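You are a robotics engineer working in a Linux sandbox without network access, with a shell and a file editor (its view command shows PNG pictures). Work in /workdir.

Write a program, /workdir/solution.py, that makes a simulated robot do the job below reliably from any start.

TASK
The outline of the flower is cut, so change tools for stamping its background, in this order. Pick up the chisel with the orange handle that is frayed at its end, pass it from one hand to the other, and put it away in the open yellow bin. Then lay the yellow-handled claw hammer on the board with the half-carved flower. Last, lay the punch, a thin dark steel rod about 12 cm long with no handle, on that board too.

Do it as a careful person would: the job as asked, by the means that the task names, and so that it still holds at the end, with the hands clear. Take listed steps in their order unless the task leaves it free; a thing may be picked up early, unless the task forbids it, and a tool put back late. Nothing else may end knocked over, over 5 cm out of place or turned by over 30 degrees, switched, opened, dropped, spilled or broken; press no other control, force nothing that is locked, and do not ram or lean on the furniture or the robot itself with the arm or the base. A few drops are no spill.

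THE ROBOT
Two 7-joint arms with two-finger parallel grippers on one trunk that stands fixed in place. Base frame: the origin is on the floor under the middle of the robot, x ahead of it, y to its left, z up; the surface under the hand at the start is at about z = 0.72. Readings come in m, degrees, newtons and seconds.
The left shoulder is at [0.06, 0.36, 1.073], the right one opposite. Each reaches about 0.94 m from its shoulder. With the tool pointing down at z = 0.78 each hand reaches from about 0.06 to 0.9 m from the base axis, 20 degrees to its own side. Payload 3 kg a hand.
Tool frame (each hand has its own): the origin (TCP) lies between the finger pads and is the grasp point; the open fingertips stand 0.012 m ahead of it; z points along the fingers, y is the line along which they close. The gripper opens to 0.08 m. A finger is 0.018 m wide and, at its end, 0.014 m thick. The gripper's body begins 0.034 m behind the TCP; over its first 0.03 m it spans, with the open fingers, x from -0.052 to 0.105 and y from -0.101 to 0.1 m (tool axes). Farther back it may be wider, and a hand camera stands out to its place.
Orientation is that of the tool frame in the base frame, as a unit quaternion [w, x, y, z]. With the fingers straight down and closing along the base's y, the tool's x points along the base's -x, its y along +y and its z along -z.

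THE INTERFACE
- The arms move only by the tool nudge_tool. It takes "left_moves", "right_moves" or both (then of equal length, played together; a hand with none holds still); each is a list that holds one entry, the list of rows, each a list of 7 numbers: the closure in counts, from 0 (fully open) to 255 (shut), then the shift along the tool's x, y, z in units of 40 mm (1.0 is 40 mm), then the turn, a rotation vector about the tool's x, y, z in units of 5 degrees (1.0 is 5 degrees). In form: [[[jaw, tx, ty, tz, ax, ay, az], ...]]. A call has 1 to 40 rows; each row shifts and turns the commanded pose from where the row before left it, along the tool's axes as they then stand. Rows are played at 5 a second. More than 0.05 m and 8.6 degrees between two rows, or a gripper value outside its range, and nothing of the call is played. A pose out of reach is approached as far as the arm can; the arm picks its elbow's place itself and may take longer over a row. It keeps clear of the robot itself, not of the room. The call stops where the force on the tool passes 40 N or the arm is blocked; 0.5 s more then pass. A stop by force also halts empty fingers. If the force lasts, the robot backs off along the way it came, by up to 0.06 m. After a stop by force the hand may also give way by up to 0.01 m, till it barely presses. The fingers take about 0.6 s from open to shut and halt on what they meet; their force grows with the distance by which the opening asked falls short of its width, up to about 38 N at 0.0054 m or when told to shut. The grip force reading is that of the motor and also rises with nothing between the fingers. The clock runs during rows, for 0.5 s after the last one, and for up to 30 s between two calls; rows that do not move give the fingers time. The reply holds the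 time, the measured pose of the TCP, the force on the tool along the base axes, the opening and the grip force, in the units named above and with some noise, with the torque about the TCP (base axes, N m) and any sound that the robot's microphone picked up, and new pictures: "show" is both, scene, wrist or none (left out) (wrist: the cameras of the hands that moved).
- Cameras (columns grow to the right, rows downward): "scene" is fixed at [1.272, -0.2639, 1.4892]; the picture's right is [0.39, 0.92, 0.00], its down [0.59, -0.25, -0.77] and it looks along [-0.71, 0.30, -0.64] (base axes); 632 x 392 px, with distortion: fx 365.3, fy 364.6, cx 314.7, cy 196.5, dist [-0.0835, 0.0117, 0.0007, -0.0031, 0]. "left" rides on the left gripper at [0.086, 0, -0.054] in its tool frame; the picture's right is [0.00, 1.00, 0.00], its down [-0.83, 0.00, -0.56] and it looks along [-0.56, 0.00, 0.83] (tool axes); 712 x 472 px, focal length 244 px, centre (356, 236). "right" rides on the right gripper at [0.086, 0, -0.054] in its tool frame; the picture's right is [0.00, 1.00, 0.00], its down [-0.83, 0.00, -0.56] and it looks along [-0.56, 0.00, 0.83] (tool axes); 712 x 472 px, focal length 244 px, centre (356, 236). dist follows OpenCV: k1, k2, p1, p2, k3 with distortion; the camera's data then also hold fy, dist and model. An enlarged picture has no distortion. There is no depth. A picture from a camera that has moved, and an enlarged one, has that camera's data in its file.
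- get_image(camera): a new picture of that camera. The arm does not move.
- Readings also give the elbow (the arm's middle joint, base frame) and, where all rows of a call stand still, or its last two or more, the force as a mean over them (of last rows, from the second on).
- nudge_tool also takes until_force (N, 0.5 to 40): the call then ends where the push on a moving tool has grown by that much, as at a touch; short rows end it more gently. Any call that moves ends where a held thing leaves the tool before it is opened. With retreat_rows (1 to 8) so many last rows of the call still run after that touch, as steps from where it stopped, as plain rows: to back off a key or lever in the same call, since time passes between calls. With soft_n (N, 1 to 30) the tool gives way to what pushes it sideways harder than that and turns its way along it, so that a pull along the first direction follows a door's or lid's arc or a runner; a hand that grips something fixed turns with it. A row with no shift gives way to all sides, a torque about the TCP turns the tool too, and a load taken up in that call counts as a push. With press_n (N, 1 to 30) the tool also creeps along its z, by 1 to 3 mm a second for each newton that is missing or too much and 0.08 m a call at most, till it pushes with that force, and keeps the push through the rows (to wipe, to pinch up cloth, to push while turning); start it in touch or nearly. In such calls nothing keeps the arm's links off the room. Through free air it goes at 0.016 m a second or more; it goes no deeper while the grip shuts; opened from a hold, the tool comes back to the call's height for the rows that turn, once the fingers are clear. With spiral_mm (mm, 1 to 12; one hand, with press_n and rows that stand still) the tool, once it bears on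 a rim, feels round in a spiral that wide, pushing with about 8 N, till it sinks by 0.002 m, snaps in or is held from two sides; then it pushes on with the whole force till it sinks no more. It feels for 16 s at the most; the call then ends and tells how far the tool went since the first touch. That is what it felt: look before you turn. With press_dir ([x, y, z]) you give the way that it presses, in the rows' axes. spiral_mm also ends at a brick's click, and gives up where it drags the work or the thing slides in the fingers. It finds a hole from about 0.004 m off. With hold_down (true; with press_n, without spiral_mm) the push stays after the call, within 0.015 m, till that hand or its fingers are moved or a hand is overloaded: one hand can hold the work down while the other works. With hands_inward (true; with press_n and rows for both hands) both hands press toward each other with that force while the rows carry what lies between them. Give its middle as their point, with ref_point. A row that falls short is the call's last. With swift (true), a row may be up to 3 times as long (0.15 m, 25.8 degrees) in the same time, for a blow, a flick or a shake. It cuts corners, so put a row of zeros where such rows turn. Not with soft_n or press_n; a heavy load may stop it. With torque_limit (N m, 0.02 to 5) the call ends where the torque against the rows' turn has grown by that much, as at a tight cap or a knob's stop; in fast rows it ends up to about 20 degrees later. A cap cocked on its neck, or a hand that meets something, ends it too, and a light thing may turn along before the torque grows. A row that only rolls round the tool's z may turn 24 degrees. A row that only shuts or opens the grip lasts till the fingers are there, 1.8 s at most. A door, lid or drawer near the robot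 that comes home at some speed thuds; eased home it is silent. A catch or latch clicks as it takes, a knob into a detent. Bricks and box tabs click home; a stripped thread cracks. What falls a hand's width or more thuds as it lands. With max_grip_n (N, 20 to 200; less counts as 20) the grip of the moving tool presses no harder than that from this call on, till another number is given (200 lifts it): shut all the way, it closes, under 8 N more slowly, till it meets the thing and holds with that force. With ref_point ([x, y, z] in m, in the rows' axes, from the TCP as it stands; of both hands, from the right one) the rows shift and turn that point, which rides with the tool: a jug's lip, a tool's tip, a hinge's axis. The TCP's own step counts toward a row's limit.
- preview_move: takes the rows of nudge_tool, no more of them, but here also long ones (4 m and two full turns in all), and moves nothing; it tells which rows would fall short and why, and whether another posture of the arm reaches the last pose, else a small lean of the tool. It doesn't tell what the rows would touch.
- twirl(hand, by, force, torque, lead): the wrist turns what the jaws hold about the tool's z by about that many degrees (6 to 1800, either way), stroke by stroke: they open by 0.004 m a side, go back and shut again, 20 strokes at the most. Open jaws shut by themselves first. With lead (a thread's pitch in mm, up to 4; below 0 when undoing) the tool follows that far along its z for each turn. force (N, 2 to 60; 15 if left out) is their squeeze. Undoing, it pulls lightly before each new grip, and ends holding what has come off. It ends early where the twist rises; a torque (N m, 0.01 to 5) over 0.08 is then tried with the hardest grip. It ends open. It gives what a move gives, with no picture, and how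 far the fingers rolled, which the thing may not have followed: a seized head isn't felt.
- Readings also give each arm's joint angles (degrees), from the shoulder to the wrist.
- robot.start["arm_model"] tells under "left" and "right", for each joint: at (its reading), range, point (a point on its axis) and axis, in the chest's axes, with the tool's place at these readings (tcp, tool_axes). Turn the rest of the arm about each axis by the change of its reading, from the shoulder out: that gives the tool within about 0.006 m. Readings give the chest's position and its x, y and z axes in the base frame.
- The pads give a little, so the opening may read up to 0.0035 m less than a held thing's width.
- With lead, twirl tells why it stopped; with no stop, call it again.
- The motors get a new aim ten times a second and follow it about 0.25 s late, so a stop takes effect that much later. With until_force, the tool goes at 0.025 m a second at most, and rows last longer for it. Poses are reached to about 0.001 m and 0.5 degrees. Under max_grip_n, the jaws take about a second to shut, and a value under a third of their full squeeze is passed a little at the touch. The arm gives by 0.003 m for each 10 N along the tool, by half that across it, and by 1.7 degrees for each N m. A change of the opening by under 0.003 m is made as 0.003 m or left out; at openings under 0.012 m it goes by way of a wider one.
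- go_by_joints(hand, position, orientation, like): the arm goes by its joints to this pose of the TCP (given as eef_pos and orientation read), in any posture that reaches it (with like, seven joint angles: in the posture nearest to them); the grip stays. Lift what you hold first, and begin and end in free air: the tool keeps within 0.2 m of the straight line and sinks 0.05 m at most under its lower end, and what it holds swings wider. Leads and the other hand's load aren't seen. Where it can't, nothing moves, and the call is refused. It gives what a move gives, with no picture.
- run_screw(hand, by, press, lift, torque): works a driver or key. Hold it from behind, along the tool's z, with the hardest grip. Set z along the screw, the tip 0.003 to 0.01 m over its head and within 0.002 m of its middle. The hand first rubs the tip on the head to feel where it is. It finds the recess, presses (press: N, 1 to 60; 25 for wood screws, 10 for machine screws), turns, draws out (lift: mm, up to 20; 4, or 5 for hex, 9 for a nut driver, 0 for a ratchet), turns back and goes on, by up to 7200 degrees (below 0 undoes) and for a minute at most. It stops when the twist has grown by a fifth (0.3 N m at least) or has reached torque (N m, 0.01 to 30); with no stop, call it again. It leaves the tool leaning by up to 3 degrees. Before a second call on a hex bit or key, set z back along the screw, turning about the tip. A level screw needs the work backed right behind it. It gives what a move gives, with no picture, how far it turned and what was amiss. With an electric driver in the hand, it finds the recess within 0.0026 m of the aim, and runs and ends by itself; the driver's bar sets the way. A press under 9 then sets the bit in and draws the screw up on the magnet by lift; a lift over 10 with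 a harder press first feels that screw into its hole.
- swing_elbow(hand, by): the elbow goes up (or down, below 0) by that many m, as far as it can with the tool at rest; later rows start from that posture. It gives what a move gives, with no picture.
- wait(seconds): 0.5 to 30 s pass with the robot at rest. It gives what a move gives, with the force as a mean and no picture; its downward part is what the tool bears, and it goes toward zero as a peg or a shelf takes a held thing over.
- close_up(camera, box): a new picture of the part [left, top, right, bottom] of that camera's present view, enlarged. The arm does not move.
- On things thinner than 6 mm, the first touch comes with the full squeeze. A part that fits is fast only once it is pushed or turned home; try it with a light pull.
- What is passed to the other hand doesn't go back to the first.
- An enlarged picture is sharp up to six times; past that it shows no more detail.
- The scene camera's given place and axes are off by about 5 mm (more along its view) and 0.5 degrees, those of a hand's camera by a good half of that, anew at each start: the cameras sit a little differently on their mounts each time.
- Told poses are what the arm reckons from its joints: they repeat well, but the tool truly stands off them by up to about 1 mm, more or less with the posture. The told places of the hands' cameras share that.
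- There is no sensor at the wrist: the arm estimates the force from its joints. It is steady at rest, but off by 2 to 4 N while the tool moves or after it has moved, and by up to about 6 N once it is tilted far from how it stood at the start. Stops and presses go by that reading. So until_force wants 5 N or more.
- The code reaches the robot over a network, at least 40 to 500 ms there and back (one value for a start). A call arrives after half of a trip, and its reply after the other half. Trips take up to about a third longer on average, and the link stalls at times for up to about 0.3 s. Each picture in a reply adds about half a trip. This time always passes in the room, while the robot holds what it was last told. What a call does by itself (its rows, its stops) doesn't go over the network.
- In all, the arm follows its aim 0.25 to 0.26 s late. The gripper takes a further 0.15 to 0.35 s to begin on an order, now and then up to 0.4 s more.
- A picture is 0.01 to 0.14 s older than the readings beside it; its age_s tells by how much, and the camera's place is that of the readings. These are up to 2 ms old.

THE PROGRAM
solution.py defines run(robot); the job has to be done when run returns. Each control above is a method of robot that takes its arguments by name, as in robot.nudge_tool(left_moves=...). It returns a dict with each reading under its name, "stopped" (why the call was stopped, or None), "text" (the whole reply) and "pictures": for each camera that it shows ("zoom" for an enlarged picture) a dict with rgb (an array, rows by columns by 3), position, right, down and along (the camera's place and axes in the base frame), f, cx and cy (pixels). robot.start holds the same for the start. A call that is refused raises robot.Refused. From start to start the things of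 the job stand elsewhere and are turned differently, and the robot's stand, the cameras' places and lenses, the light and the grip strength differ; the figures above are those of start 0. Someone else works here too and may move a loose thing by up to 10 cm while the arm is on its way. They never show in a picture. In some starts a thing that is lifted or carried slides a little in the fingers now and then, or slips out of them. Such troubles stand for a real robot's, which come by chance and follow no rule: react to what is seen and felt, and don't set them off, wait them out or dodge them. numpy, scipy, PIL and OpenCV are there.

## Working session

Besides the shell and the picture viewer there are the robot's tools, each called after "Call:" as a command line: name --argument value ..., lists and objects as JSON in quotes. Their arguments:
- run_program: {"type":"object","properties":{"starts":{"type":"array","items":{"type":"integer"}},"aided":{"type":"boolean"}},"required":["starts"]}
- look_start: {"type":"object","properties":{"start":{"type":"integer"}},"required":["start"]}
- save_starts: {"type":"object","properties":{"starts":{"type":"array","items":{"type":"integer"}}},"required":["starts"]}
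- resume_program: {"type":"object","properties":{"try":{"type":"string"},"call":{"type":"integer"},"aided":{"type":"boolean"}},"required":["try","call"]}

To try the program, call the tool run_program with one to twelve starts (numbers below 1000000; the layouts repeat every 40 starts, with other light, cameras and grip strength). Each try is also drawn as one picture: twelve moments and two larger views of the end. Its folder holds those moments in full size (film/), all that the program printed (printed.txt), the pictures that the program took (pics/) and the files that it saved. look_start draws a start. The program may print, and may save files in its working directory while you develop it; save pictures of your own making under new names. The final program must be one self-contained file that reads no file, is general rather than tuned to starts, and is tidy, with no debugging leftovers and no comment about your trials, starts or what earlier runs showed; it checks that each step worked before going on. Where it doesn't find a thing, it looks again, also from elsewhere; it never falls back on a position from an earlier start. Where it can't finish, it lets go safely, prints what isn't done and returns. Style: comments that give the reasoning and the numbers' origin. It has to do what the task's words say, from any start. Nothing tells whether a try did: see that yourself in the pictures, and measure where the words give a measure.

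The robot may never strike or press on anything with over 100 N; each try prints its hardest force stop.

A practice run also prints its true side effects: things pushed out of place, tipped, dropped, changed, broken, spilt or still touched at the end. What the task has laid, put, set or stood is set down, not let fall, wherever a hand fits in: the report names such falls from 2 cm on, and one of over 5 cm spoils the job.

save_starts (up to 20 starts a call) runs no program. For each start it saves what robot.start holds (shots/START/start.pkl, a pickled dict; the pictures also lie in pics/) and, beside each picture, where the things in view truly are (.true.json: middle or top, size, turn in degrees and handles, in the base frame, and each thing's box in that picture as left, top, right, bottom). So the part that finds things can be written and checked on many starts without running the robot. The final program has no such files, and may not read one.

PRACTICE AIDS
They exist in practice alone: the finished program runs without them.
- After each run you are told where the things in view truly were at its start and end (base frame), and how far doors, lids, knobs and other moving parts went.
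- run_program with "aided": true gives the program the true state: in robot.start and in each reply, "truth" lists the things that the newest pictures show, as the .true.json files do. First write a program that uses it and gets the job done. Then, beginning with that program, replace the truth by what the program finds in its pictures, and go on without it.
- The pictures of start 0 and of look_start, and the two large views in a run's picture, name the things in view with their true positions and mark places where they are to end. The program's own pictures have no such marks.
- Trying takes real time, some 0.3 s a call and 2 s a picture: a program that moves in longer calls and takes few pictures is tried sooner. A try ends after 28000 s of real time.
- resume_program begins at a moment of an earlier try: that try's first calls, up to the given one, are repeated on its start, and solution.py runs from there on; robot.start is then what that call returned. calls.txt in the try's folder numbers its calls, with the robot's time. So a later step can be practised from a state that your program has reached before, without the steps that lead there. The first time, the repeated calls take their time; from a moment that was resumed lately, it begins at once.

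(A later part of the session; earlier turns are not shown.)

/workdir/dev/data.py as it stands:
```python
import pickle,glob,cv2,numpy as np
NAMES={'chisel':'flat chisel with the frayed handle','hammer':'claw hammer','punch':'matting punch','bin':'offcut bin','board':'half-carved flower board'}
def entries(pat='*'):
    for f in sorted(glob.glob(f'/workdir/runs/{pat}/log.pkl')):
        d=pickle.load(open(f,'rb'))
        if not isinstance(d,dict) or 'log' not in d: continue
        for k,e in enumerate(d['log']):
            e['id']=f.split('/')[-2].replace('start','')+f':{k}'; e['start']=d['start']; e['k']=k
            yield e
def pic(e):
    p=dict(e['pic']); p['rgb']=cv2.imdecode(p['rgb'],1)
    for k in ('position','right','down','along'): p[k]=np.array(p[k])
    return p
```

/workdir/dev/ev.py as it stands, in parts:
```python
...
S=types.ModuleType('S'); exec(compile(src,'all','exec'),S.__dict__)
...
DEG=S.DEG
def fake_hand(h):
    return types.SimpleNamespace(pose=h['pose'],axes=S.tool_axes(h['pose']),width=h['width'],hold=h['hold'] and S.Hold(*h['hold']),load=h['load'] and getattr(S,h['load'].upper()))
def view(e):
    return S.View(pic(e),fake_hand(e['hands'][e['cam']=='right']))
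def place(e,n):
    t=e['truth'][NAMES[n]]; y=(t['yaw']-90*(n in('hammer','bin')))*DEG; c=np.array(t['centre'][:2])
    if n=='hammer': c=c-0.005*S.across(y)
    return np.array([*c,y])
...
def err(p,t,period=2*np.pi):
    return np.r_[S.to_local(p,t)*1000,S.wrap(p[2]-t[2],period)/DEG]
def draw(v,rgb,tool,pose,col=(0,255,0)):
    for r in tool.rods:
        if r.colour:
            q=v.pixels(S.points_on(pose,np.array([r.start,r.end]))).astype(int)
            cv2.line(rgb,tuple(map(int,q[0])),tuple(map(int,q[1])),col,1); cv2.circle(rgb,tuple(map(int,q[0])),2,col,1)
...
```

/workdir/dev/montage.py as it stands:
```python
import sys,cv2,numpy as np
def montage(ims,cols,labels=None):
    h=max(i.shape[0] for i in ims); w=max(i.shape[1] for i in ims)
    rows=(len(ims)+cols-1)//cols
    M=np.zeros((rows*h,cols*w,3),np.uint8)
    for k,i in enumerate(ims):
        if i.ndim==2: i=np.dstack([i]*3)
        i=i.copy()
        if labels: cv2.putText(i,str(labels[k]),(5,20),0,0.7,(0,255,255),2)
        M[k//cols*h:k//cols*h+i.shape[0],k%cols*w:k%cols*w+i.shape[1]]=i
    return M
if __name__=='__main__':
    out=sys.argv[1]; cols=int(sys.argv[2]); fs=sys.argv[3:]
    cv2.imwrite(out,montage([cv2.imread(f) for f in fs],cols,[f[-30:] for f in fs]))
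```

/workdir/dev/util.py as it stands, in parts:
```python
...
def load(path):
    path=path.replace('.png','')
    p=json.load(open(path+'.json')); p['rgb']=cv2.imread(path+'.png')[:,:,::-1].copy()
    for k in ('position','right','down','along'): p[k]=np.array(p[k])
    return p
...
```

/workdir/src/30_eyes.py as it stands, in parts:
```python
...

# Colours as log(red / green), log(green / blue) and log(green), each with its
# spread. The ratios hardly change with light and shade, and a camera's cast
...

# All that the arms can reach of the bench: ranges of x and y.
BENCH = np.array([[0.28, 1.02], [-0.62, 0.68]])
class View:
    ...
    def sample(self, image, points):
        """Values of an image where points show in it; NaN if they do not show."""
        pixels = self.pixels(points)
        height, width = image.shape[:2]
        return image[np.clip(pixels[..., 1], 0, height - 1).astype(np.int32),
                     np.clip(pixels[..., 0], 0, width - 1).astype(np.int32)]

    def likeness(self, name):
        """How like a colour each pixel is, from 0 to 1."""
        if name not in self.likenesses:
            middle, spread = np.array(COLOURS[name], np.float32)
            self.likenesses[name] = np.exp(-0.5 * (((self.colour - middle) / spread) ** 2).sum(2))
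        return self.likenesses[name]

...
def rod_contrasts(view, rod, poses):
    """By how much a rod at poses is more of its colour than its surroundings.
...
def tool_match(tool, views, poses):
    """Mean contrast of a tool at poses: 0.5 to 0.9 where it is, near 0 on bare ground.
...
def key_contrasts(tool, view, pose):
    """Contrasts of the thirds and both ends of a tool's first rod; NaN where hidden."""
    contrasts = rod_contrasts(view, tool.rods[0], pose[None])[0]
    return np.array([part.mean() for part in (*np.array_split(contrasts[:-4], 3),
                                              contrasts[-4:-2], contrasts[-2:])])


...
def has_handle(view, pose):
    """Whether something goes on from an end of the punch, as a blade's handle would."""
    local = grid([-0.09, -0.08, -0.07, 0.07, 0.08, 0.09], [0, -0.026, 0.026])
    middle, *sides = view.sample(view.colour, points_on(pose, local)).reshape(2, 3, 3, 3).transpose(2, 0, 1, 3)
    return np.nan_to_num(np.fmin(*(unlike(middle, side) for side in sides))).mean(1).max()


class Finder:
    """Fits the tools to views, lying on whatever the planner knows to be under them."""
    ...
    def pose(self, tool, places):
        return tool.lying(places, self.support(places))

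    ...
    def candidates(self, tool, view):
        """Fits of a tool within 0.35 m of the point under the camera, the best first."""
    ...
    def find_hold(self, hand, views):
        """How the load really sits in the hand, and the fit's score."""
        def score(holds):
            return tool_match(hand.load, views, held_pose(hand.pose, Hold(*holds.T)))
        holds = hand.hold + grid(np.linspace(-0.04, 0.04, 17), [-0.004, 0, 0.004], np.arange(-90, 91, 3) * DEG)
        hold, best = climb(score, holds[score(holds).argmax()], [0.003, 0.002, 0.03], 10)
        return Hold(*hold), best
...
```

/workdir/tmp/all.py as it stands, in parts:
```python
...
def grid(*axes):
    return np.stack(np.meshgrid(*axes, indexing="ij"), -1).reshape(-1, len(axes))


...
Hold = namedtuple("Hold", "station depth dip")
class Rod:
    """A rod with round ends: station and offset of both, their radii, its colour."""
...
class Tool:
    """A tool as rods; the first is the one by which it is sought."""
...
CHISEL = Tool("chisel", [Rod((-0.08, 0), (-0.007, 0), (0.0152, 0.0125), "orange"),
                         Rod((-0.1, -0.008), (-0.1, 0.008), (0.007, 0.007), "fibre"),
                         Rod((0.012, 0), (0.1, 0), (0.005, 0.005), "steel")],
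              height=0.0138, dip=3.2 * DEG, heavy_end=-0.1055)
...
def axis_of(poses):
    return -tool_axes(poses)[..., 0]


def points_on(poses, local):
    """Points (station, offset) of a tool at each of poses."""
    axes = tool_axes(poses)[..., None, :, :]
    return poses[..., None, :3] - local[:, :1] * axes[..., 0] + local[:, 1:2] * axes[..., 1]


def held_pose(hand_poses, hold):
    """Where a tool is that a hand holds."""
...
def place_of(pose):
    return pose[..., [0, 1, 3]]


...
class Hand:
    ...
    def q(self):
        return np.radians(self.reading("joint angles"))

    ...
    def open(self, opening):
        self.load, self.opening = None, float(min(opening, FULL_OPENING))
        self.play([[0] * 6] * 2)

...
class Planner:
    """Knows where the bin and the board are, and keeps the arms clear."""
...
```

```bash
cd /workdir && tail -n 62 src/30_eyes.py | head -5 && cat > tmp/e9.py <<'E'
import sys; sys.path.insert(0,'/workdir/dev')
from ev import *
E=[e for e in entries('01[45]*') if e['cam']!='scene']
def finder(e):
    plan=S.Planner([]); plan.bin=place(e,'bin'); plan.board=place(e,'board'); return S.Finder(plan.support)
for a,b in zip(E,E[1:]):
    if a['why']==b['why']=='hand_over' and a['cam']=='left' and b['cam']=='right' and b['hands'][1]['load']:
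        h=fake_hand(b['hands'][1]); t0=time.time(); V=[view(a),view(b)]
        h.hold=h.hold._replace(station=h.hold.station+0.015,dip=h.hold.dip+0.3)
        hold,s=finder(a).find_hold(h,V); p=S.held_pose(h.pose,hold); t=b['truth'][NAMES['chisel']]
        print('handover',a['id'],'%.1fs'%(time.time()-t0),'%.2f'%s,'err',((p[:3]-t['centre'])*1000).round(0),'dip',round(p[4]/DEG),'tilt',t['tilt'],(np.array(hold)-b['hands'][1]['hold'])*[1000,1000,57])
for e in E:
    h=e['hands'][0]
    if e['cam']=='left' and h['load']=='chisel' and e['why'] in('put_in_bin','stow_chisel'):
        h=fake_hand(h); hold,s=finder(e).find_hold(h,[view(e)]); p=S.held_pose(h.pose,hold); t=e['truth'][NAMES['chisel']]
        print('own',e['id'],'z=%.2f'%h.pose[2],'%.2f'%s,'err',((p[:3]-t['centre'])*1000).round(0),'dip',round(p[4]/DEG),'tilt',t['tilt'],np.array(hold)*[1000,1000,57.3])
E
cat > tmp/e10.py <<'E'
import sys; sys.path.insert(0,'/workdir/dev')
from ev import *
def finder(e):
    plan=S.Planner([]); plan.bin=place(e,'bin'); plan.board=place(e,'board'); return S.Finder(plan.support)
for e in entries():
    if e['cam']=='scene' or e['why']!='view' or any(h['load'] for h in e['hands']): continue
    hp=e['hands'][e['cam']=='right']['pose']; c=place(e,'chisel'); b=place(e,'bin')
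    if np.linalg.norm(hp[:2]-c[:2])>0.12: continue
    v=view(e); F=finder(e)
    if np.linalg.norm(c[:2]-b[:2])<0.06:
        f=F.candidates(S.CHISEL,v); p,s=f[0]
        o=[(q,t) for q,t in f if np.linalg.norm(q[:2]-c[:2])>0.13][:1]
        print('in bin',e['id'],'%.2f'%s,err(S.place_of(p),c).round(0),S.key_contrasts(S.CHISEL,v,p),' other',[(round(t,2),S.key_contrasts(S.CHISEL,v,q)) for q,t in o])
    elif e['k']<4:
        p,s=F.candidates(S.PUNCH,v)[0]
        print('blade as punch',e['id'],'%.2f'%s,err(S.place_of(p),c).round(0),S.key_contrasts(S.PUNCH,v,p),'handle %.2f'%S.has_handle(v,p))
E
python3 tmp/e9.py > tmp/o1.txt 2>&1 & python3 tmp/e10.py 2>&1 | sort > tmp/o2.txt; wait; cat tmp/o1.txt tmp/o2.txt
```

```text
    contrasts = rod_contrasts(view, tool.rods[0], pose[None])[0]
    return np.array([part.mean() for part in (*np.array_split(contrasts[:-4], 3),
                                              contrasts[-4:-2], contrasts[-2:])])


handover 014_7:11 0.4s 0.25 err [-1. 27. 17.] dip -17 tilt 1 [-26.31   6.    -9.34]
handover 014_7:14 0.3s 0.24 err [-0. 11. 11.] dip -5 tilt 2 [-9.19 -4.81  2.12]
handover 014_7:17 0.3s 0.24 err [-1. 28. 15.] dip -15 tilt 1 [-27.25   5.    -7.42]
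handover 014_7:20 0.3s 0.24 err [-1. -7.  5.] dip 4 tilt 2 [ 8.12 -7.25 10.92]
handover 015_0:6 0.3s 0.24 err [-0. -3. -3.] dip -90 tilt 90 [ 3.56 -3.5   0.15]
handover 015_10:6 0.3s 0.18 err [ 1. -2.  6.] dip -90 tilt 90 [-4.81 -1.94 -0.43]
handover 015_12:6 0.3s 0.20 err [ 0. -3.  3.] dip -90 tilt 90 [-2.63 -3.62  0.15]
handover 015_3:9 0.3s 0.19 err [-1.  1. 10.] dip -91 tilt 91 [-9.95  0.37 -1.29]
own 014_10:9 z=0.83 0.30 err [ -1. -38.  -2.] dip 198 tilt 21 [129.44   2.   212.23]
own 014_10:10 z=0.97 0.23 err [ 28.  -2. 169.] dip 111 tilt 41 [110.     0.   111.51]
own 014_12:9 z=0.83 0.23 err [-0.  4. 89.] dip 148 tilt 26 [ 90.     4.   162.51]
own 014_12:10 z=0.97 0.52 err [-1.  1. -6.] dip 272 tilt 87 [ 94.34  12.5  271.69]
own 014_12:11 z=1.08 0.62 err [ -2.   1. -13.] dip 277 tilt 94 [115.     0.25 277.16]
own 014_12:12 z=1.02 0.48 err [ 1. -0. 13.] dip 283 tilt 94 [ 57.75   1.53 282.92]
own 014_12:13 z=1.02 0.31 err [-2.  4. 16.] dip 285 tilt 94 [ 62.62  -5.   285.52]
own 014_12:14 z=1.02 0.28 err [ 43. -22. 119.] dip 127 tilt 94 [ 60.     0.   126.94]
own 014_12:15 z=0.97 0.30 err [ 1. -0. 11.] dip 282 tilt 94 [ 55.     6.   282.52]
own 014_12:16 z=1.05 0.47 err [ 0. -0. 12.] dip 280 tilt 91 [ 54.48   4.34 279.57]
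own 014_12:17 z=0.97 0.25 err [ 43. -50.  87.] dip 161 tilt 91 [ 60.     4.   160.37]
own 014_13:9 z=0.83 0.24 err [  1. -11.  75.] dip 152 tilt 11 [115.     0.   165.51]
own 014_13:10 z=0.97 0.31 err [-7. -2.  3.] dip 202 tilt 25 [ 97.     3.38 201.84]
own 014_13:11 z=0.81 0.20 err [ 36.  10. 157.] dip 111 tilt 21 [130.     0.   111.51]
own 014_3:9 z=0.83 0.24 err [ -1. -29.  67.] dip 153 tilt 15 [130.     8.   167.65]
own 014_3:10 z=0.97 0.30 err [-20. -16. -27.] dip 222 tilt 39 [127.16   4.63 222.03]
own 014_3:11 z=0.98 0.25 err [43. 32. 44.] dip 111 tilt 18 [ 85.    8.  111.4]
own 014_3:12 z=0.97 0.24 err [-1. -1.  8.] dip 158 tilt 18 [ 93.     0.   158.23]
own 014_3:13 z=0.81 0.22 err [-24.  -6.  41.] dip 148 tilt 18 [130.     0.   148.37]
own 014_4:9 z=0.83 0.23 err [ -0.  22. 106.] dip 124 tilt 10 [120.     8.   138.51]
own 014_4:10 z=0.97 0.25 err [-5.  0.  2.] dip 199 tilt 22 [ 95.     4.03 198.51]
own 014_4:11 z=0.81 0.24 err [-16.  -2.  -2.] dip 198 tilt 22 [106.69   5.25 197.66]
own 015_0:9 z=1.06 0.36 err [ 5.  1. 21.] dip -83 tilt 91 [ 57.11   3.09 -83.58]
own 015_0:10 z=0.91 0.21 err [-109.  -42.   57.] dip -168 tilt 91 [ 117.81   -0.81 -168.17]
own 015_0:11 z=0.88 0.31 err [ 8.  1. -1.] dip -46 tilt 91 [ 83.77   2.48 -86.15]
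own 015_0:12 z=0.81 0.40 err [ -4.  -3. -40.] dip -45 tilt 90 [ 93.56   9.63 -44.36]
own 015_10:9 z=1.06 0.47 err [-5.  4. -9.] dip -87 tilt 91 [ 83.8    7.47 -87.46]
own 015_10:10 z=0.91 0.25 err [ 45. -34.  24.] dip -135 tilt 91 [  83.4    -1.   -134.58]
own 015_10:11 z=0.88 0.26 err [ 70. -52.   2.] dip -119 tilt 91 [  72.28   -1.25 -158.8 ]
own 015_10:12 z=0.81 0.43 err [  2.  -1. -39.] dip -47 tilt 91 [ 99.53   3.5  -46.28]
own 015_12:9 z=1.06 0.37 err [  6.  -2. -10.] dip -87 tilt 91 [ 93.38  -1.25 -87.49]
own 015_12:10 z=0.91 0.26 err [ 6. -2.  5.] dip -87 tilt 91 [ 73.17   3.69 -87.01]
own 015_12:11 z=0.88 0.42 err [10. -3. -5.] dip -48 tilt 91 [ 84.76   8.25 -87.44]
own 015_12:12 z=0.81 0.36 err [ -1.  -2. -20.] dip -35 tilt 91 [ 83.08  10.06 -34.28]
own 015_3:12 z=1.06 0.39 err [-4. -4. -4.] dip -87 tilt 90 [ 82.16   3.56 -86.58]
own 015_3:13 z=0.91 0.26 err [-37. -31.  68.] dip -6 tilt 91 [47.5   7.75 -6.4 ]
own 015_3:14 z=0.88 0.28 err [-5. -2. 38.] dip -22 tilt 91 [ 58.49   4.5  -61.61]
own 015_3:15 z=0.81 0.40 err [-5. -4. 16.] dip -10 tilt 91 [78.3   7.19 -8.62]
blade as punch 006_0:2 0.56 [43.  2. -0.] [0.27 0.74 0.8  0.   0.94] handle 1.00
blade as punch 006_1:2 0.58 [  65.    0. -179.] [0.41 0.81 0.68 0.01 0.88] handle 1.00
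blade as punch 006_2:2 0.47 [67.  0. -1.] [ 0.59  0.6   0.24  0.81 -0.02] handle 1.00
blade as punch 014_10:2 0.55 [  46.   -2. -178.] [ 0.79  0.71  0.16  0.91 -0.  ] handle 1.00
blade as punch 014_12:2 0.57 [ 69.   1. 180.] [0.4  0.79 0.65 0.02 0.9 ] handle 1.00
blade as punch 014_13:2 0.47 [-154. -265.  -11.] [0.4  0.4  0.4  0.79 0.51] handle 0.33
blade as punch 014_3:2 0.57 [  65.   -5. -179.] [ 0.42  0.79  0.61 -0.01  0.92] handle 1.00
blade as punch 014_4:2 0.48 [68. -2. -2.] [ 0.58  0.63  0.18  0.89 -0.  ] handle 1.00
blade as punch 014_7:2 0.59 [ 66.   3. 179.] [0.49 0.82 0.66 0.02 0.83] handle 1.00
blade as punch 015_0:2 0.55 [ 67.   2. 179.] [0.4  0.78 0.62 0.03 0.8 ] handle 1.00
blade as punch 015_10:2 0.54 [  63.   -2. -178.] [0.54 0.73 0.55 0.03 0.63] handle 1.00
blade as punch 015_12:2 0.57 [71.  0.  1.] [0.69 0.79 0.27 0.86 0.02] handle 1.00
blade as punch 015_3:2 0.57 [  66.   -5. -179.] [ 0.38  0.81  0.66 -0.    0.91] handle 1.00
in bin 006_0:12 0.32 [-2. -6.  3.] [ nan 0.63 0.62  nan 0.78]  other [(np.float32(0.22), array([nan, nan, nan, nan, nan], dtype=float32))]
in bin 006_1:12 0.26 [-217. -211. -168.] [ 0.08  0.07 -0.02  0.57  0.74]  other [(np.float32(0.26), array([ 0.08,  0.07, -0.02,  0.57,  0.74], dtype=float32))]
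in bin 006_2:12 0.28 [-205.   26.  167.] [ nan  nan  nan 0.15  nan]  other [(np.float32(0.28), array([ nan,  nan,  nan, 0.15,  nan], dtype=float32))]
in bin 014_10:11 0.39 [-1.  6. -1.] [0.73 0.78 0.66 0.7  0.75]  other [(np.float32(0.33), array([0.11, 0.1 , 0.1 ,  nan, 0.12], dtype=float32))]
in bin 014_10:12 0.33 [-9. -4. -4.] [0.58 0.61 0.59 0.52 0.51]  other [(np.float32(0.22), array([  nan,   nan,   nan, -0.06,   nan], dtype=float32))]
in bin 014_10:13 0.36 [-3. -0. -1.] [0.62 0.66 0.61 0.52 0.68]  other [(np.float32(0.28), array([ nan,  nan,  nan, 0.06,  nan], dtype=float32))]
in bin 014_10:14 0.38 [-4. -1. -2.] [0.62 0.67 0.56 0.72 0.73]  other [(np.float32(0.28), array([  nan,   nan,   nan,   nan, -0.03], dtype=float32))]
in bin 014_10:15 0.35 [-3.  3. -2.] [0.69 0.69 0.62 0.47 0.7 ]  other [(np.float32(0.27), array([ nan,  nan,  nan, 0.05,  nan], dtype=float32))]
in bin 014_13:12 0.44 [-0. -1. -1.] [0.55 0.67 0.72 0.72 0.81]  other [(np.float32(0.25), array([nan, nan, nan,  0., nan], dtype=float32))]
in bin 014_3:14 0.44 [-8. -3. -2.] [0.39 0.49 0.66 0.8  0.8 ]  other [(np.float32(0.26), array([0.3 , 0.22, 0.26, 0.13, 0.45], dtype=float32))]
in bin 014_4:12 0.37 [-2. -3.  1.] [0.54 0.58 0.55 0.45 0.57]  other [(np.float32(0.25), array([nan, nan, nan, nan, nan], dtype=float32))]
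in bin 015_0:13 0.36 [ 1.  3. -1.] [0.61 0.54 0.4  0.69 0.49]  other [(np.float32(0.23), array([nan, nan, nan, nan, nan], dtype=float32))]
in bin 015_10:13 0.38 [-3.  1.  2.] [0.59 0.61 0.62 0.55 0.83]  other [(np.float32(0.25), array([0.2 , 0.14, 0.13, 0.46, 0.17], dtype=float32))]
in bin 015_12:13 0.47 [-3.  3.  1.] [0.81 0.66 0.65 0.78 0.65]  other [(np.float32(0.31), array([ 0.29,  0.3 ,  0.44,   nan, -0.02], dtype=float32))]
in bin 015_3:16 0.40 [-0. -5.  0.] [0.5  0.56 0.55 0.72 0.86]  other [(np.float32(0.28), array([0.11,  nan,  nan, 0.05,  nan], dtype=float32))]
```

```bash
cd /workdir && cat > tmp/e11.py <<'E'
import sys; sys.path.insert(0,'/workdir/dev')
from ev import *
from montage import montage
ims=[];lab=[]
for e in entries():
    if e['id'] in('015_10:6','015_10:7','015_3:9','015_3:10','006_1:12','006_2:12'):
        v=view(e); rgb=pic(e)['rgb'][:,:,::-1].copy()
        l=np.dstack([np.nan_to_num(v.likeness(c),nan=0.2) for c in('steel','fibre','orange')]); l=(l*255).astype(np.uint8).copy()
        h=e['hands'][1]
        if h['load']: draw(v,l,S.CHISEL,S.held_pose(h['pose'],S.Hold(*h['hold'])),(255,255,255))
        ims+=[rgb,l]; lab+=[e['id'],'']
cv2.imwrite('tmp/a.png',cv2.resize(montage(ims,4,lab),None,fx=0.7,fy=0.7,interpolation=cv2.INTER_AREA))
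E
python3 tmp/e11.py
```

```text
(no output)
```

View /workdir/tmp/a.png

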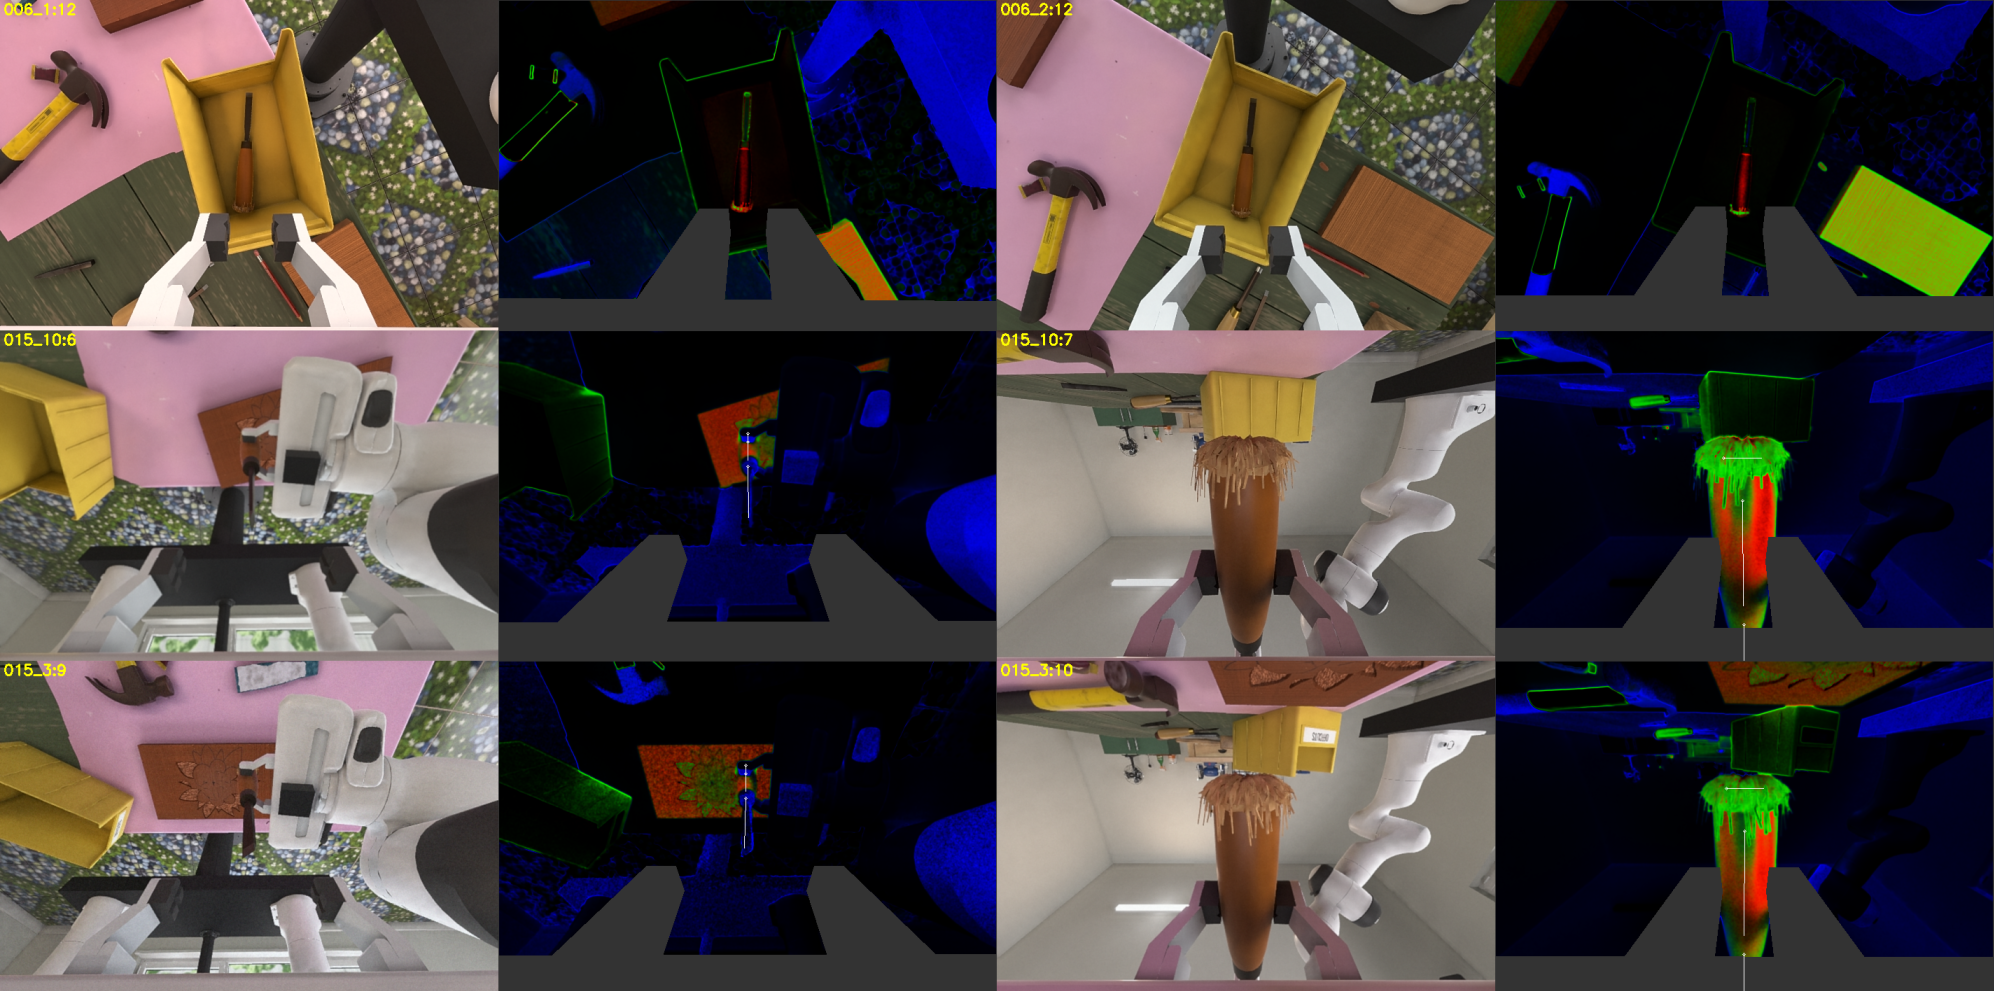

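```bash
cd /workdir && cat > tmp/e12.py <<'E'
import sys; sys.path.insert(0,'/workdir/dev')
from ev import *
import collections
R=collections.defaultdict(list)
for e in entries():
    if e['cam']=='scene': continue
    h=e['hands'][e['cam']=='right']; c=place(e,'chisel'); b=place(e,'bin'); t=e['truth'][NAMES['chisel']]
    if h['load']=='chisel' and e['cam']=='right' and abs(h['hold'][0]+0.04)<0.011: kind='held'; pose=S.held_pose(h['pose'],S.Hold(*h['hold']))
    elif h['load']=='chisel' and e['id'][:3]=='015' and h['pose'][2]>1: kind='hang'; pose=S.held_pose(h['pose'],S.Hold(*h['hold']))
    elif e['why']=='view' and not h['load'] and np.linalg.norm(h['pose'][:2]-c[:2])<0.12:
        kind='bin' if np.linalg.norm(c[:2]-b[:2])<0.06 else 'bench'; pose=np.array([*t['centre'],c[2],S.CHISEL.dip])
    else: continue
    v=view(e)
    for part,loc in (('handle',S.grid(np.linspace(-.078,-.01,12),[-.008,0,.008])),('fray',S.grid([-.102,-.098],[-.01,0,.01])),('blade',S.grid(np.linspace(.03,.09,8),[0]))):
        col=v.sample(v.colour,S.points_on(pose,loc)); col=col[np.isfinite(col[:,0])]
        if len(col)>2: R[kind,part].append(np.median(col,0))
    if kind=='bin':
        col=v.sample(v.colour,S.points_on(pose,S.grid(np.linspace(-.07,.05,8),[-.026,.026]))); R[kind,'beside'].append(np.nanmedian(col,0))
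for k in sorted(R):
    a=np.array(R[k]); print(k,len(a),'min',a.min(0),'med',np.median(a,0),'max',a.max(0))
print(np.hstack([R['bin','handle'],R['bin','beside']]))
E
python3 tmp/e12.py
```

```text
('bench', 'blade') 20 min [0.16 0.03 3.65] med [0.23 0.14 3.79] max [0.29 0.21 4.08]
('bench', 'fray') 20 min [0.29 0.36 4.18] med [0.33 0.4  4.64] max [0.45 0.53 4.85]
('bench', 'handle') 20 min [0.51 0.6  4.11] med [0.53 0.66 4.34] max [0.56 0.75 4.49]
('bin', 'beside') 15 min [0.19 0.91 4.29] med [0.27 0.97 4.43] max [0.35 1.01 4.62]
('bin', 'blade') 15 min [0.22 0.28 3.23] med [0.27 0.6  3.52] max [0.34 0.86 3.79]
('bin', 'fray') 14 min [0.35 0.5  3.8 ] med [0.45 0.69 4.05] max [0.53 0.99 4.41]
('bin', 'handle') 15 min [0.45 0.72 3.86] med [0.55 0.81 4.12] max [0.65 1.09 4.25]
('hang', 'blade') 4 min [0.14 0.06 3.23] med [0.22 0.17 3.54] max [0.23 0.3  3.9 ]
('hang', 'fray') 4 min [0.48 0.69 4.18] med [0.49 0.77 4.28] max [0.52 0.85 4.61]
('hang', 'handle') 4 min [0.5  0.67 4.07] med [0.53 0.91 4.26] max [0.55 0.93 4.56]
('held', 'blade') 33 min [ 0.09 -0.11  4.27] med [0.19 0.24 4.54] max [0.4  0.71 4.92]
('held', 'fray') 46 min [0.25 0.3  4.49] med [0.28 0.36 4.97] max [0.41 0.43 5.11]
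('held', 'handle') 46 min [0.33 0.32 3.9 ] med [0.43 0.45 4.32] max [0.51 0.67 4.59]
[[0.54 0.72 3.9  0.26 0.93 4.29]
 [0.65 1.09 4.12 0.35 1.   4.54]
 [0.56 1.06 4.12 0.26 0.98 4.53]
 [0.55 0.82 4.18 0.28 1.01 4.39]
 [0.55 0.81 4.14 0.27 0.96 4.38]
 [0.55 0.78 4.25 0.27 0.93 4.48]
 [0.55 0.79 4.23 0.27 0.96 4.45]
 [0.55 0.82 4.09 0.28 0.97 4.32]
 [0.59 0.72 4.22 0.3  0.97 4.61]
 [0.57 0.9  4.18 0.28 0.99 4.62]
 [0.45 0.78 3.86 0.19 0.91 4.29]
 [0.56 0.89 3.89 0.28 0.97 4.37]
 [0.54 0.8  4.04 0.27 0.93 4.4 ]
 [0.56 0.72 4.23 0.29 0.92 4.62]
 [0.56 0.88 4.03 0.27 0.98 4.43]]
```

```bash
cd /workdir && python3 - <<'E'
s=open('src/30_eyes.py').read()
a=s.index('# Colours as log'); b=s.index('# All that the arms')
s=s[:a]+'''# Shades as log(red / green), log(green / blue) and log(green), measured in the
# pictures, each with its spread. The ratios hardly change with light and shade,
# and a camera's cast (about 0.05) is half of the least spread.
ORANGE = ((0.53, 0.66, 4.35), (0.10, 0.20, 0.5))
ORANGE_IN_BIN = ((0.57, 0.95, 4.1), (0.10, 0.20, 0.5))
FIBRE = ((0.35, 0.43, 4.65), (0.12, 0.17, 0.5))
COLOURS = {
    "orange": [ORANGE, ORANGE_IN_BIN],
    "fibre": [FIBRE],
    "handle": [ORANGE, ORANGE_IN_BIN, FIBRE],
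    "steel": [((0.14, 0.11, 3.95), (0.13, 0.10, 0.5))],
    "yellow": [((0.19, 1.45, 5.05), (0.12, 0.45, 0.5))],
    "bin": [((0.27, 1.02, 4.7), (0.13, 0.30, 0.7))],
    "board": [((0.56, 0.42, 4.15), (0.13, 0.13, 0.6))],
}

'''+s[b:]
s=s.replace('''            middle, spread = np.array(COLOURS[name], np.float32)
            self.likenesses[name] = np.exp(-0.5 * (((self.colour - middle) / spread) ** 2).sum(2))
''','''            apart = [(((self.colour - middle) / spread) ** 2).sum(2)
                     for middle, spread in np.array(COLOURS[name], np.float32)]
            self.likenesses[name] = np.exp(-0.5 * np.min(apart, 0))
''')
s=s.replace('''            return tool_match(hand.load, views, held_pose(hand.pose, Hold(*holds.T)))''','''            return tool_match(NEAR, views, held_pose(hand.pose, Hold(*holds.T))) - PRI*np.abs(holds[:,2]-hand.hold.dip)''')
s+='''
PRI=0.05
NEAR=Tool("chisel",[Rod((-0.094,0),(-0.007,0),(0.0165,0.0125),"handle"),CHISEL.rods[2]],0.0138,3.2*DEG,0)
'''
open('src/30_eyes.py','w').write(s)
E
cat > tmp/e13.py <<'E'
import sys; sys.path.insert(0,'/workdir/dev')
from ev import *
for e in entries():
    h=e['hands'][1]
    if e['cam']=='right' and h['load']=='chisel' and abs(h['hold'][0]+0.04)<0.011 and e['id'][:3]!='006':
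        h=fake_hand(h); v=view(e); t=e['truth'][NAMES['chisel']]
        st=np.arange(-0.09,0.01,0.001)
        P=S.held_pose(h.pose,S.Hold(st,h.hold.depth+0*st,h.hold.dip+0*st))
        sc=S.tool_match(S.NEAR,[v],P); i=sc.argmax()
        c=S.rod_contrasts(v,S.NEAR.rods[0],P); end=np.nan_to_num(c[:,-4:-2]).mean(1); j=end.argmax()
        ax=S.axis_of(P[0]); print(e['id'],e['why'],'%.2f'%sc[i],'err %.0f'%((P[i,:3]-t['centre'])@ax*1000),'end only %.2f err %.0f'%(end[j],(P[j,:3]-t['centre'])@ax*1000),'planned %.0f'%((P[50,:3]-t['centre'])@ax*1000),c[i])
E
python3 tmp/e13.py > tmp/o3.txt 2>&1; python3 tmp/e9.py > tmp/o1.txt 2>&1 & python3 tmp/e10.py 2>&1 | sort > tmp/o2.txt; wait; cat tmp/o3.txt; grep -v "014_" tmp/o1.txt; grep "in bin" tmp/o2.txt | cut -c1-80
```

```text
014_10:4 pick 0.24 err 40 end only 0.88 err 0 planned -10 [  nan   nan   nan   nan  0.68  0.68  0.75  0.77  0.81 -0.46  0.2    nan   nan]
014_10:5 pick 0.26 err 40 end only 0.88 err 0 planned -10 [  nan   nan   nan   nan  0.72  0.74  0.81  0.82  0.85 -0.58  0.49   nan   nan]
014_10:6 hand_over 0.22 err 34 end only 0.73 err 0 planned -10 [  nan   nan   nan   nan   nan  0.38  0.39  0.61  0.66  0.34 -0.58   nan   nan]
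014_12:4 pick 0.27 err 26 end only 0.76 err -1 planned -10 [ nan  nan  nan  nan  nan 0.57 0.52 0.61 0.71 0.33 0.32  nan  nan]
014_12:5 pick 0.25 err 40 end only 0.77 err -1 planned -10 [  nan   nan   nan   nan   nan  0.53  0.69  0.76  0.64  0.16 -0.29   nan   nan]
014_12:6 hand_over 0.17 err -16 end only 0.80 err -2 planned -10 [ 0.56 -0.26  0.13  0.49   nan   nan   nan   nan  0.82 -0.02 -0.04  0.41  0.7 ]
014_13:4 pick 0.33 err 33 end only 0.82 err -0 planned -10 [ nan  nan  nan  nan  nan 0.81 0.8  0.79 0.68 0.55 0.71  nan  nan]
014_13:5 pick 0.34 err 34 end only 0.85 err 0 planned -10 [ nan  nan  nan  nan  nan 0.84 0.89 0.89 0.73 0.48 0.71  nan  nan]
014_13:6 hand_over 0.35 err 39 end only 0.85 err -0 planned -10 [ nan  nan  nan  nan  nan 0.6  0.8  0.78 0.67 0.38 0.54  nan  nan]
014_3:4 pick 0.35 err 40 end only 0.83 err 2 planned -10 [  nan   nan   nan   nan  0.8   0.8   0.81  0.82  0.63 -0.35  0.55   nan   nan]
014_3:5 pick 0.35 err 40 end only 0.83 err 2 planned -10 [ nan  nan  nan  nan  nan 0.88 0.87 0.86 0.69 0.24 0.46  nan  nan]
014_3:6 hand_over 0.30 err 37 end only 0.87 err 2 planned -10 [  nan   nan   nan   nan   nan  0.8   0.77  0.74  0.59 -0.31  0.35   nan   nan]
014_4:4 pick 0.29 err 40 end only 0.83 err 2 planned -10 [ nan  nan  nan  nan 0.64 0.62 0.76 0.81 0.82 0.48 0.66  nan  nan]
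014_4:5 pick 0.29 err 38 end only 0.80 err 2 planned -10 [ nan  nan  nan  nan  nan 0.61 0.75 0.82 0.87 0.58 0.64  nan  nan]
014_4:6 hand_over 0.29 err 40 end only 0.83 err 2 planned -10 [ nan  nan  nan  nan 0.53 0.53 0.64 0.71 0.7  0.59 0.73  nan  nan]
014_7:4 pick 0.35 err 39 end only 0.80 err -1 planned -10 [ nan  nan  nan  nan  nan 0.83 0.85 0.82 0.79 0.75 0.76  nan  nan]
014_7:7 pick 0.30 err 40 end only 0.81 err -3 planned -10 [  nan   nan   nan   nan  0.84  0.84  0.85  0.82  0.75 -0.35 -0.47   nan   nan]
014_7:8 pick 0.29 err 27 end only 0.85 err -3 planned -10 [ nan  nan  nan  nan  nan 0.64 0.69 0.71 0.66 0.54 0.35  nan  nan]
014_7:9 hand_over 0.21 err 15 end only 0.82 err 0 planned -7 [ 0.1    nan   nan   nan   nan   nan  0.76  0.7   0.38 -0.27  0.61   nan   nan]
014_7:12 hand_over 0.20 err 14 end only 0.77 err -0 planned -7 [0.24  nan  nan  nan  nan  nan 0.74 0.67 0.35 0.08 0.64  nan  nan]
014_7:15 hand_over 0.23 err 19 end only 0.83 err 0 planned -7 [0.61  nan  nan  nan  nan  nan 0.74 0.61 0.24 0.16 0.28  nan  nan]
014_7:18 hand_over 0.22 err 15 end only 0.86 err -1 planned -7 [ 0.3    nan   nan   nan   nan   nan  0.75  0.69  0.32 -0.33  0.56   nan   nan]
014_7:21 hand_over 0.19 err 17 end only 0.82 err -0 planned -7 [ 0.42   nan   nan   nan   nan   nan  0.75  0.65  0.33  0.12 -0.26   nan   nan]
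014_7:24 view 0.24 err 14 end only 0.99 err 1 planned -5 [0.12  nan  nan  nan  nan  nan  nan 0.7  0.53 0.7  0.35  nan  nan]
015_0:4 pick 0.34 err 2 end only 0.75 err 2 planned 0 [0.87 0.81 0.79  nan  nan  nan  nan  nan 0.69 0.84 0.67  nan  nan]
015_0:5 pick 0.34 err 3 end only 0.77 err 3 planned -0 [0.89 0.8  0.79  nan  nan  nan  nan  nan 0.68 0.83 0.72  nan  nan]
015_0:7 hand_over 0.33 err 6 end only 0.72 err 6 planned -0 [0.85 0.81 0.74  nan  nan  nan  nan  nan 0.65 0.76 0.69  nan  nan]
015_10:4 pick 0.33 err 4 end only 0.93 err 2 planned 0 [0.69 0.83 0.84  nan  nan  nan  nan  nan 0.7  0.94 0.77  nan  nan]
015_10:5 pick 0.33 err 4 end only 0.92 err 2 planned -0 [0.81 0.81 0.83  nan  nan  nan  nan  nan 0.74 0.83 0.88  nan  nan]
015_10:7 hand_over 0.30 err 10 end only 0.79 err 4 planned 1 [0.76 0.79 0.7   nan  nan  nan  nan 0.45 0.35 0.54 0.57  nan  nan]
015_12:4 pick 0.30 err 2 end only 0.82 err 4 planned -0 [0.38 0.64 0.55 0.56  nan  nan  nan  nan 0.46 0.68 0.92  nan  nan]
015_12:5 pick 0.30 err 4 end only 0.85 err 4 planned -0 [0.85 0.72 0.48  nan  nan  nan  nan  nan 0.25 0.87 0.84  nan  nan]
015_12:7 hand_over 0.27 err 7 end only 0.74 err 7 planned 0 [ 0.65  0.67  0.59   nan   nan   nan   nan   nan -0.29  0.65  0.84   nan   nan]
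015_3:4 pick 0.33 err 5 end only 0.76 err 3 planned 0 [0.71 0.84 0.82  nan  nan  nan  nan  nan 0.8  0.72 0.77  nan  nan]
015_3:7 pick 0.33 err 17 end only 0.72 err 3 planned 0 [0.88 0.81  nan  nan  nan  nan  nan 0.79 0.69 0.67 0.7   nan  nan]
015_3:8 pick 0.33 err 6 end only 0.71 err 6 planned 1 [0.81 0.8  0.81  nan  nan  nan  nan  nan 0.83 0.59 0.83  nan  nan]
015_3:10 hand_over 0.33 err 8 end only 0.87 err 8 planned -0 [0.86 0.81 0.79  nan  nan  nan  nan  nan 0.55 0.83 0.92  nan  nan]
handover 015_0:6 0.3s 0.26 err [  0.  -2. -11.] dip -91 tilt 90 [10.75 -1.13 -1.02]
handover 015_10:6 0.3s 0.20 err [ 1. -4.  6.] dip -89 tilt 90 [-3.87 -5.44  1.28]
handover 015_12:6 0.3s 0.19 err [ 0. -0. -3.] dip -90 tilt 90 [ 3.45 -0.22  0.23]
handover 015_3:9 0.3s 0.21 err [-1.  1.  8.] dip -91 tilt 91 [-8.07  0.02 -0.79]
own 015_0:9 z=1.06 0.45 err [ 1. -1.  2.] dip -88 tilt 91 [ 79.44  -0.62 -88.5 ]
own 015_0:10 z=0.91 0.26 err [6. 2. 7.] dip -84 tilt 91 [ 73.22   1.13 -84.37]
own 015_0:11 z=0.88 0.40 err [ 3. -1. -4.] dip -50 tilt 91 [ 81.36   4.09 -90.03]
own 015_0:12 z=0.81 0.38 err [ -0.  -2. -20.] dip -40 tilt 90 [ 90.09  -1.19 -38.67]
own 015_10:9 z=1.06 0.45 err [ -1.   1. -11.] dip -90 tilt 91 [ 89.78   3.06 -90.6 ]
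own 015_10:10 z=0.91 0.31 err [ -2.   1. -10.] dip -90 tilt 91 [ 88.68   4.06 -90.06]
own 015_10:11 z=0.88 0.40 err [-6.  5. -8.] dip -51 tilt 91 [ 96.54  -2.16 -90.73]
own 015_10:12 z=0.81 0.40 err [ -1.   1. -25.] dip -42 tilt 91 [ 94.9   -1.13 -40.71]
own 015_12:9 z=1.06 0.44 err [ 1. -2. -9.] dip -90 tilt 91 [ 88.05   2.97 -90.33]
own 015_12:10 z=0.91 0.37 err [ 1. -1. -1.] dip -90 tilt 91 [ 74.58   7.75 -90.44]
own 015_12:11 z=0.88 0.51 err [ 7. -2. -6.] dip -50 tilt 91 [ 87.79   3.94 -89.9 ]
own 015_12:12 z=0.81 0.33 err [ 4. -3.  4.] dip -26 tilt 91 [ 80.7   -2.12 -25.29]
own 015_3:12 z=1.06 0.42 err [ 0. -0. -7.] dip -90 tilt 90 [ 90.44  -2.5  -90.11]
own 015_3:13 z=0.91 0.30 err [ 51.  43. -20.] dip -126 tilt 91 [ 114.8     8.5  -126.44]
own 015_3:14 z=0.88 0.32 err [ 5.  6. 20.] dip -43 tilt 91 [ 61.47   0.03 -83.39]
own 015_3:15 z=0.81 0.38 err [-6. -4. 17.] dip -10 tilt 91 [78.49  6.94 -8.25]
in bin 006_0:12 0.33 [-0. -2.  1.] [ nan 0.72 0.75  nan 0.69]  other [(np.float3
in bin 006_1:12 0.33 [ 4.  4. -2.] [0.64 0.7  0.64 0.23 0.61]  other [(np.float3
in bin 006_2:12 0.49 [-8. -1.  1.] [0.72 0.78 0.83 0.75 0.69]  other [(np.float3
in bin 014_10:11 0.43 [-1.  5.  1.] [0.82 0.87 0.8  0.65 0.88]  other [(np.float
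in bin 014_10:12 0.42 [-5.  2. -1.] [0.79 0.87 0.78 0.71 0.76]  other [(np.float
in bin 014_10:13 0.43 [-4.  3.  1.] [0.86 0.88 0.83 0.61 0.86]  other [(np.float
in bin 014_10:14 0.44 [-4.  4.  2.] [0.8  0.89 0.84 0.71 0.82]  other [(np.float
in bin 014_10:15 0.42 [-3.  2.  0.] [0.8  0.79 0.8  0.67 0.89]  other [(np.float
in bin 014_13:12 0.46 [ 1. -3. -1.] [0.68 0.79 0.81 0.61 0.83]  other [(np.float
in bin 014_3:14 0.51 [-6. -1. -3.] [0.79 0.84 0.86 0.78 0.92]  other [(np.float3
in bin 014_4:12 0.38 [-2. -4.  0.] [0.61 0.65 0.66 0.44 0.56]  other [(np.float3
in bin 015_0:13 0.44 [ 0. -1. -3.] [0.72 0.77 0.73 0.7  0.89]  other [(np.float3
in bin 015_10:13 0.42 [-4.  3.  3.] [0.72 0.77 0.79 0.53 0.82]  other [(np.float
in bin 015_12:13 0.50 [-2.  2.  1.] [0.9  0.87 0.8  0.8  0.66]  other [(np.float
in bin 015_3:16 0.47 [-0. -5.  0.] [0.75 0.84 0.79 0.71 0.89]  other [(np.float3
```

```bash
cd /workdir && cat > tmp/e14.py <<'E'
import sys; sys.path.insert(0,'/workdir/dev')
from ev import *
import warnings; warnings.simplefilter('ignore')
def scan(rod,v,h,st):
    P=S.held_pose(h.pose,S.Hold(st,h.hold.depth+0*st,h.hold.dip+0*st))
    c=S.rod_contrasts(v,rod,P)
    sides=np.nan_to_num(np.nanmean(c[:,:-4],1)); ends=np.stack([c[:,-4:-2].mean(1),c[:,-2:].mean(1)],1)
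    return P,0.5*sides+0.5*np.nan_to_num(np.nanmax(ends,1),nan=0.0)
for e in entries():
    if e['cam']=='scene': continue
    h=e['hands'][e['cam']=='right']
    if not h['load'] or not(e['why']=='pick' and h['pose'][2]<0.78 or e['why']=='hand_over' and e['cam']=='right'): continue
    n=h['load']; h=fake_hand(h); v=view(e); t=e['truth'][NAMES[n]]
    if n=='chisel' and e['id'][:3]!='015': continue
    rod=S.NEAR.rods[0] if n=='chisel' else h.load.rods[0]
    d=np.arange(-0.1,0.1001,0.001); P,sc=scan(rod,v,h,h.hold.station+d)
    ax=S.axis_of(P[0]); c=np.array(t['centre']); 
    er=(P[:,:3]-c)@ax*1000
    near=abs(er)<15; i=np.where(near,sc,-9).argmax(); j=np.where(abs(er)>25,sc,-9).argmax()
    print(n,e['id'],'st %.3f dip %.0f'%(h.hold.station,h.hold.dip/DEG),'true %.2f err %.0f'%(sc[i],er[i]),' false %.2f err %.0f'%(sc[j],er[j]),'<<<' if sc[j]>sc[i]-0.1 else '')
E
python3 tmp/e14.py | sort
```

```text
chisel 015_0:4 st -0.040 dip -12 true 0.77 err 2  false 0.39 err -56 
chisel 015_0:7 st -0.040 dip -12 true 0.74 err 6  false 0.39 err -50 
chisel 015_10:4 st -0.040 dip -12 true 0.83 err 3  false 0.57 err 26 
chisel 015_10:7 st -0.040 dip -12 true 0.66 err 7  false 0.56 err 54 <<<
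chisel 015_12:4 st -0.040 dip -12 true 0.67 err 4  false 0.52 err 62 
chisel 015_12:7 st -0.040 dip -12 true 0.58 err 7  false 0.50 err 64 <<<
chisel 015_3:10 st -0.040 dip -12 true 0.81 err 8  false 0.51 err 58 
chisel 015_3:4 st -0.040 dip -12 true 0.77 err 3  false 0.57 err 28 
chisel 015_3:7 st -0.040 dip -12 true 0.75 err 3  false 0.58 err 30 
hammer 006_0:15 st -0.080 dip 180 true 0.74 err 4  false 0.67 err 87 <<<
hammer 006_1:15 st -0.080 dip 180 true 0.88 err 12  false 0.82 err 55 <<<
hammer 006_2:15 st -0.080 dip 0 true 0.29 err -1  false 0.72 err 49 <<<
hammer 014_10:18 st -0.088 dip 156 true 0.64 err -5  false 0.72 err 47 <<<
hammer 014_12:20 st -0.080 dip 0 true 0.33 err 11  false 0.72 err 27 <<<
hammer 014_13:15 st -0.080 dip 8 true 0.26 err -5  false 0.58 err 48 <<<
hammer 014_3:17 st -0.080 dip 172 true 0.76 err -1  false 0.83 err 46 <<<
hammer 014_4:15 st -0.080 dip 180 true 0.68 err 5  false 0.75 err 46 <<<
hammer 015_0:16 st -0.080 dip 180 true 0.71 err 3  false 0.68 err 45 <<<
hammer 015_10:16 st -0.088 dip 156 true 0.62 err -5  false 0.75 err 46 <<<
hammer 015_12:16 st -0.080 dip 180 true 0.82 err 2  false 0.87 err 50 <<<
hammer 015_3:19 st -0.080 dip 8 true 0.24 err -3  false 0.52 err 52 <<<
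punch 006_0:21 st 0.000 dip 180 true 0.54 err -3  false 0.27 err 31 
punch 006_1:21 st -0.042 dip 150 true 0.24 err 13  false 0.27 err 99 <<<
punch 006_1:24 st -0.042 dip 150 true 0.28 err 11  false 0.32 err 28 <<<
punch 006_1:28 st 0.000 dip 170 true 0.68 err 5  false 0.47 err 67 
punch 006_2:21 st 0.000 dip 180 true 0.79 err -7  false 0.63 err -28 
punch 006_2:24 st 0.000 dip 180 true 0.73 err -6  false 0.65 err -26 <<<
punch 014_10:25 st 0.042 dip -20 true 0.60 err -1  false 0.53 err 55 <<<
punch 014_10:30 st 0.000 dip 0 true 0.84 err 1  false 0.43 err -46 
punch 014_12:27 st 0.042 dip 10 true 0.69 err -0  false 0.64 err 30 <<<
punch 014_13:22 st 0.000 dip 180 true 0.62 err -1  false 0.56 err 79 <<<
punch 014_3:24 st 0.000 dip 170 true 0.80 err -2  false 0.45 err 32 
punch 014_4:22 st 0.042 dip -20 true 0.05 err 11  false 0.32 err 51 <<<
punch 014_7:38 st 0.042 dip 160 true 0.56 err 2  false 0.31 err -37 
punch 015_0:23 st 0.000 dip 180 true 0.55 err -1  false 0.28 err 86 
punch 015_10:23 st 0.042 dip -20 true 0.63 err -13  false 0.52 err 53 
punch 015_12:23 st 0.042 dip 10 true 0.72 err -3  false 0.58 err 26 
punch 015_3:28 st 0.000 dip 180 true 0.73 err -5  false 0.46 err 60 
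```

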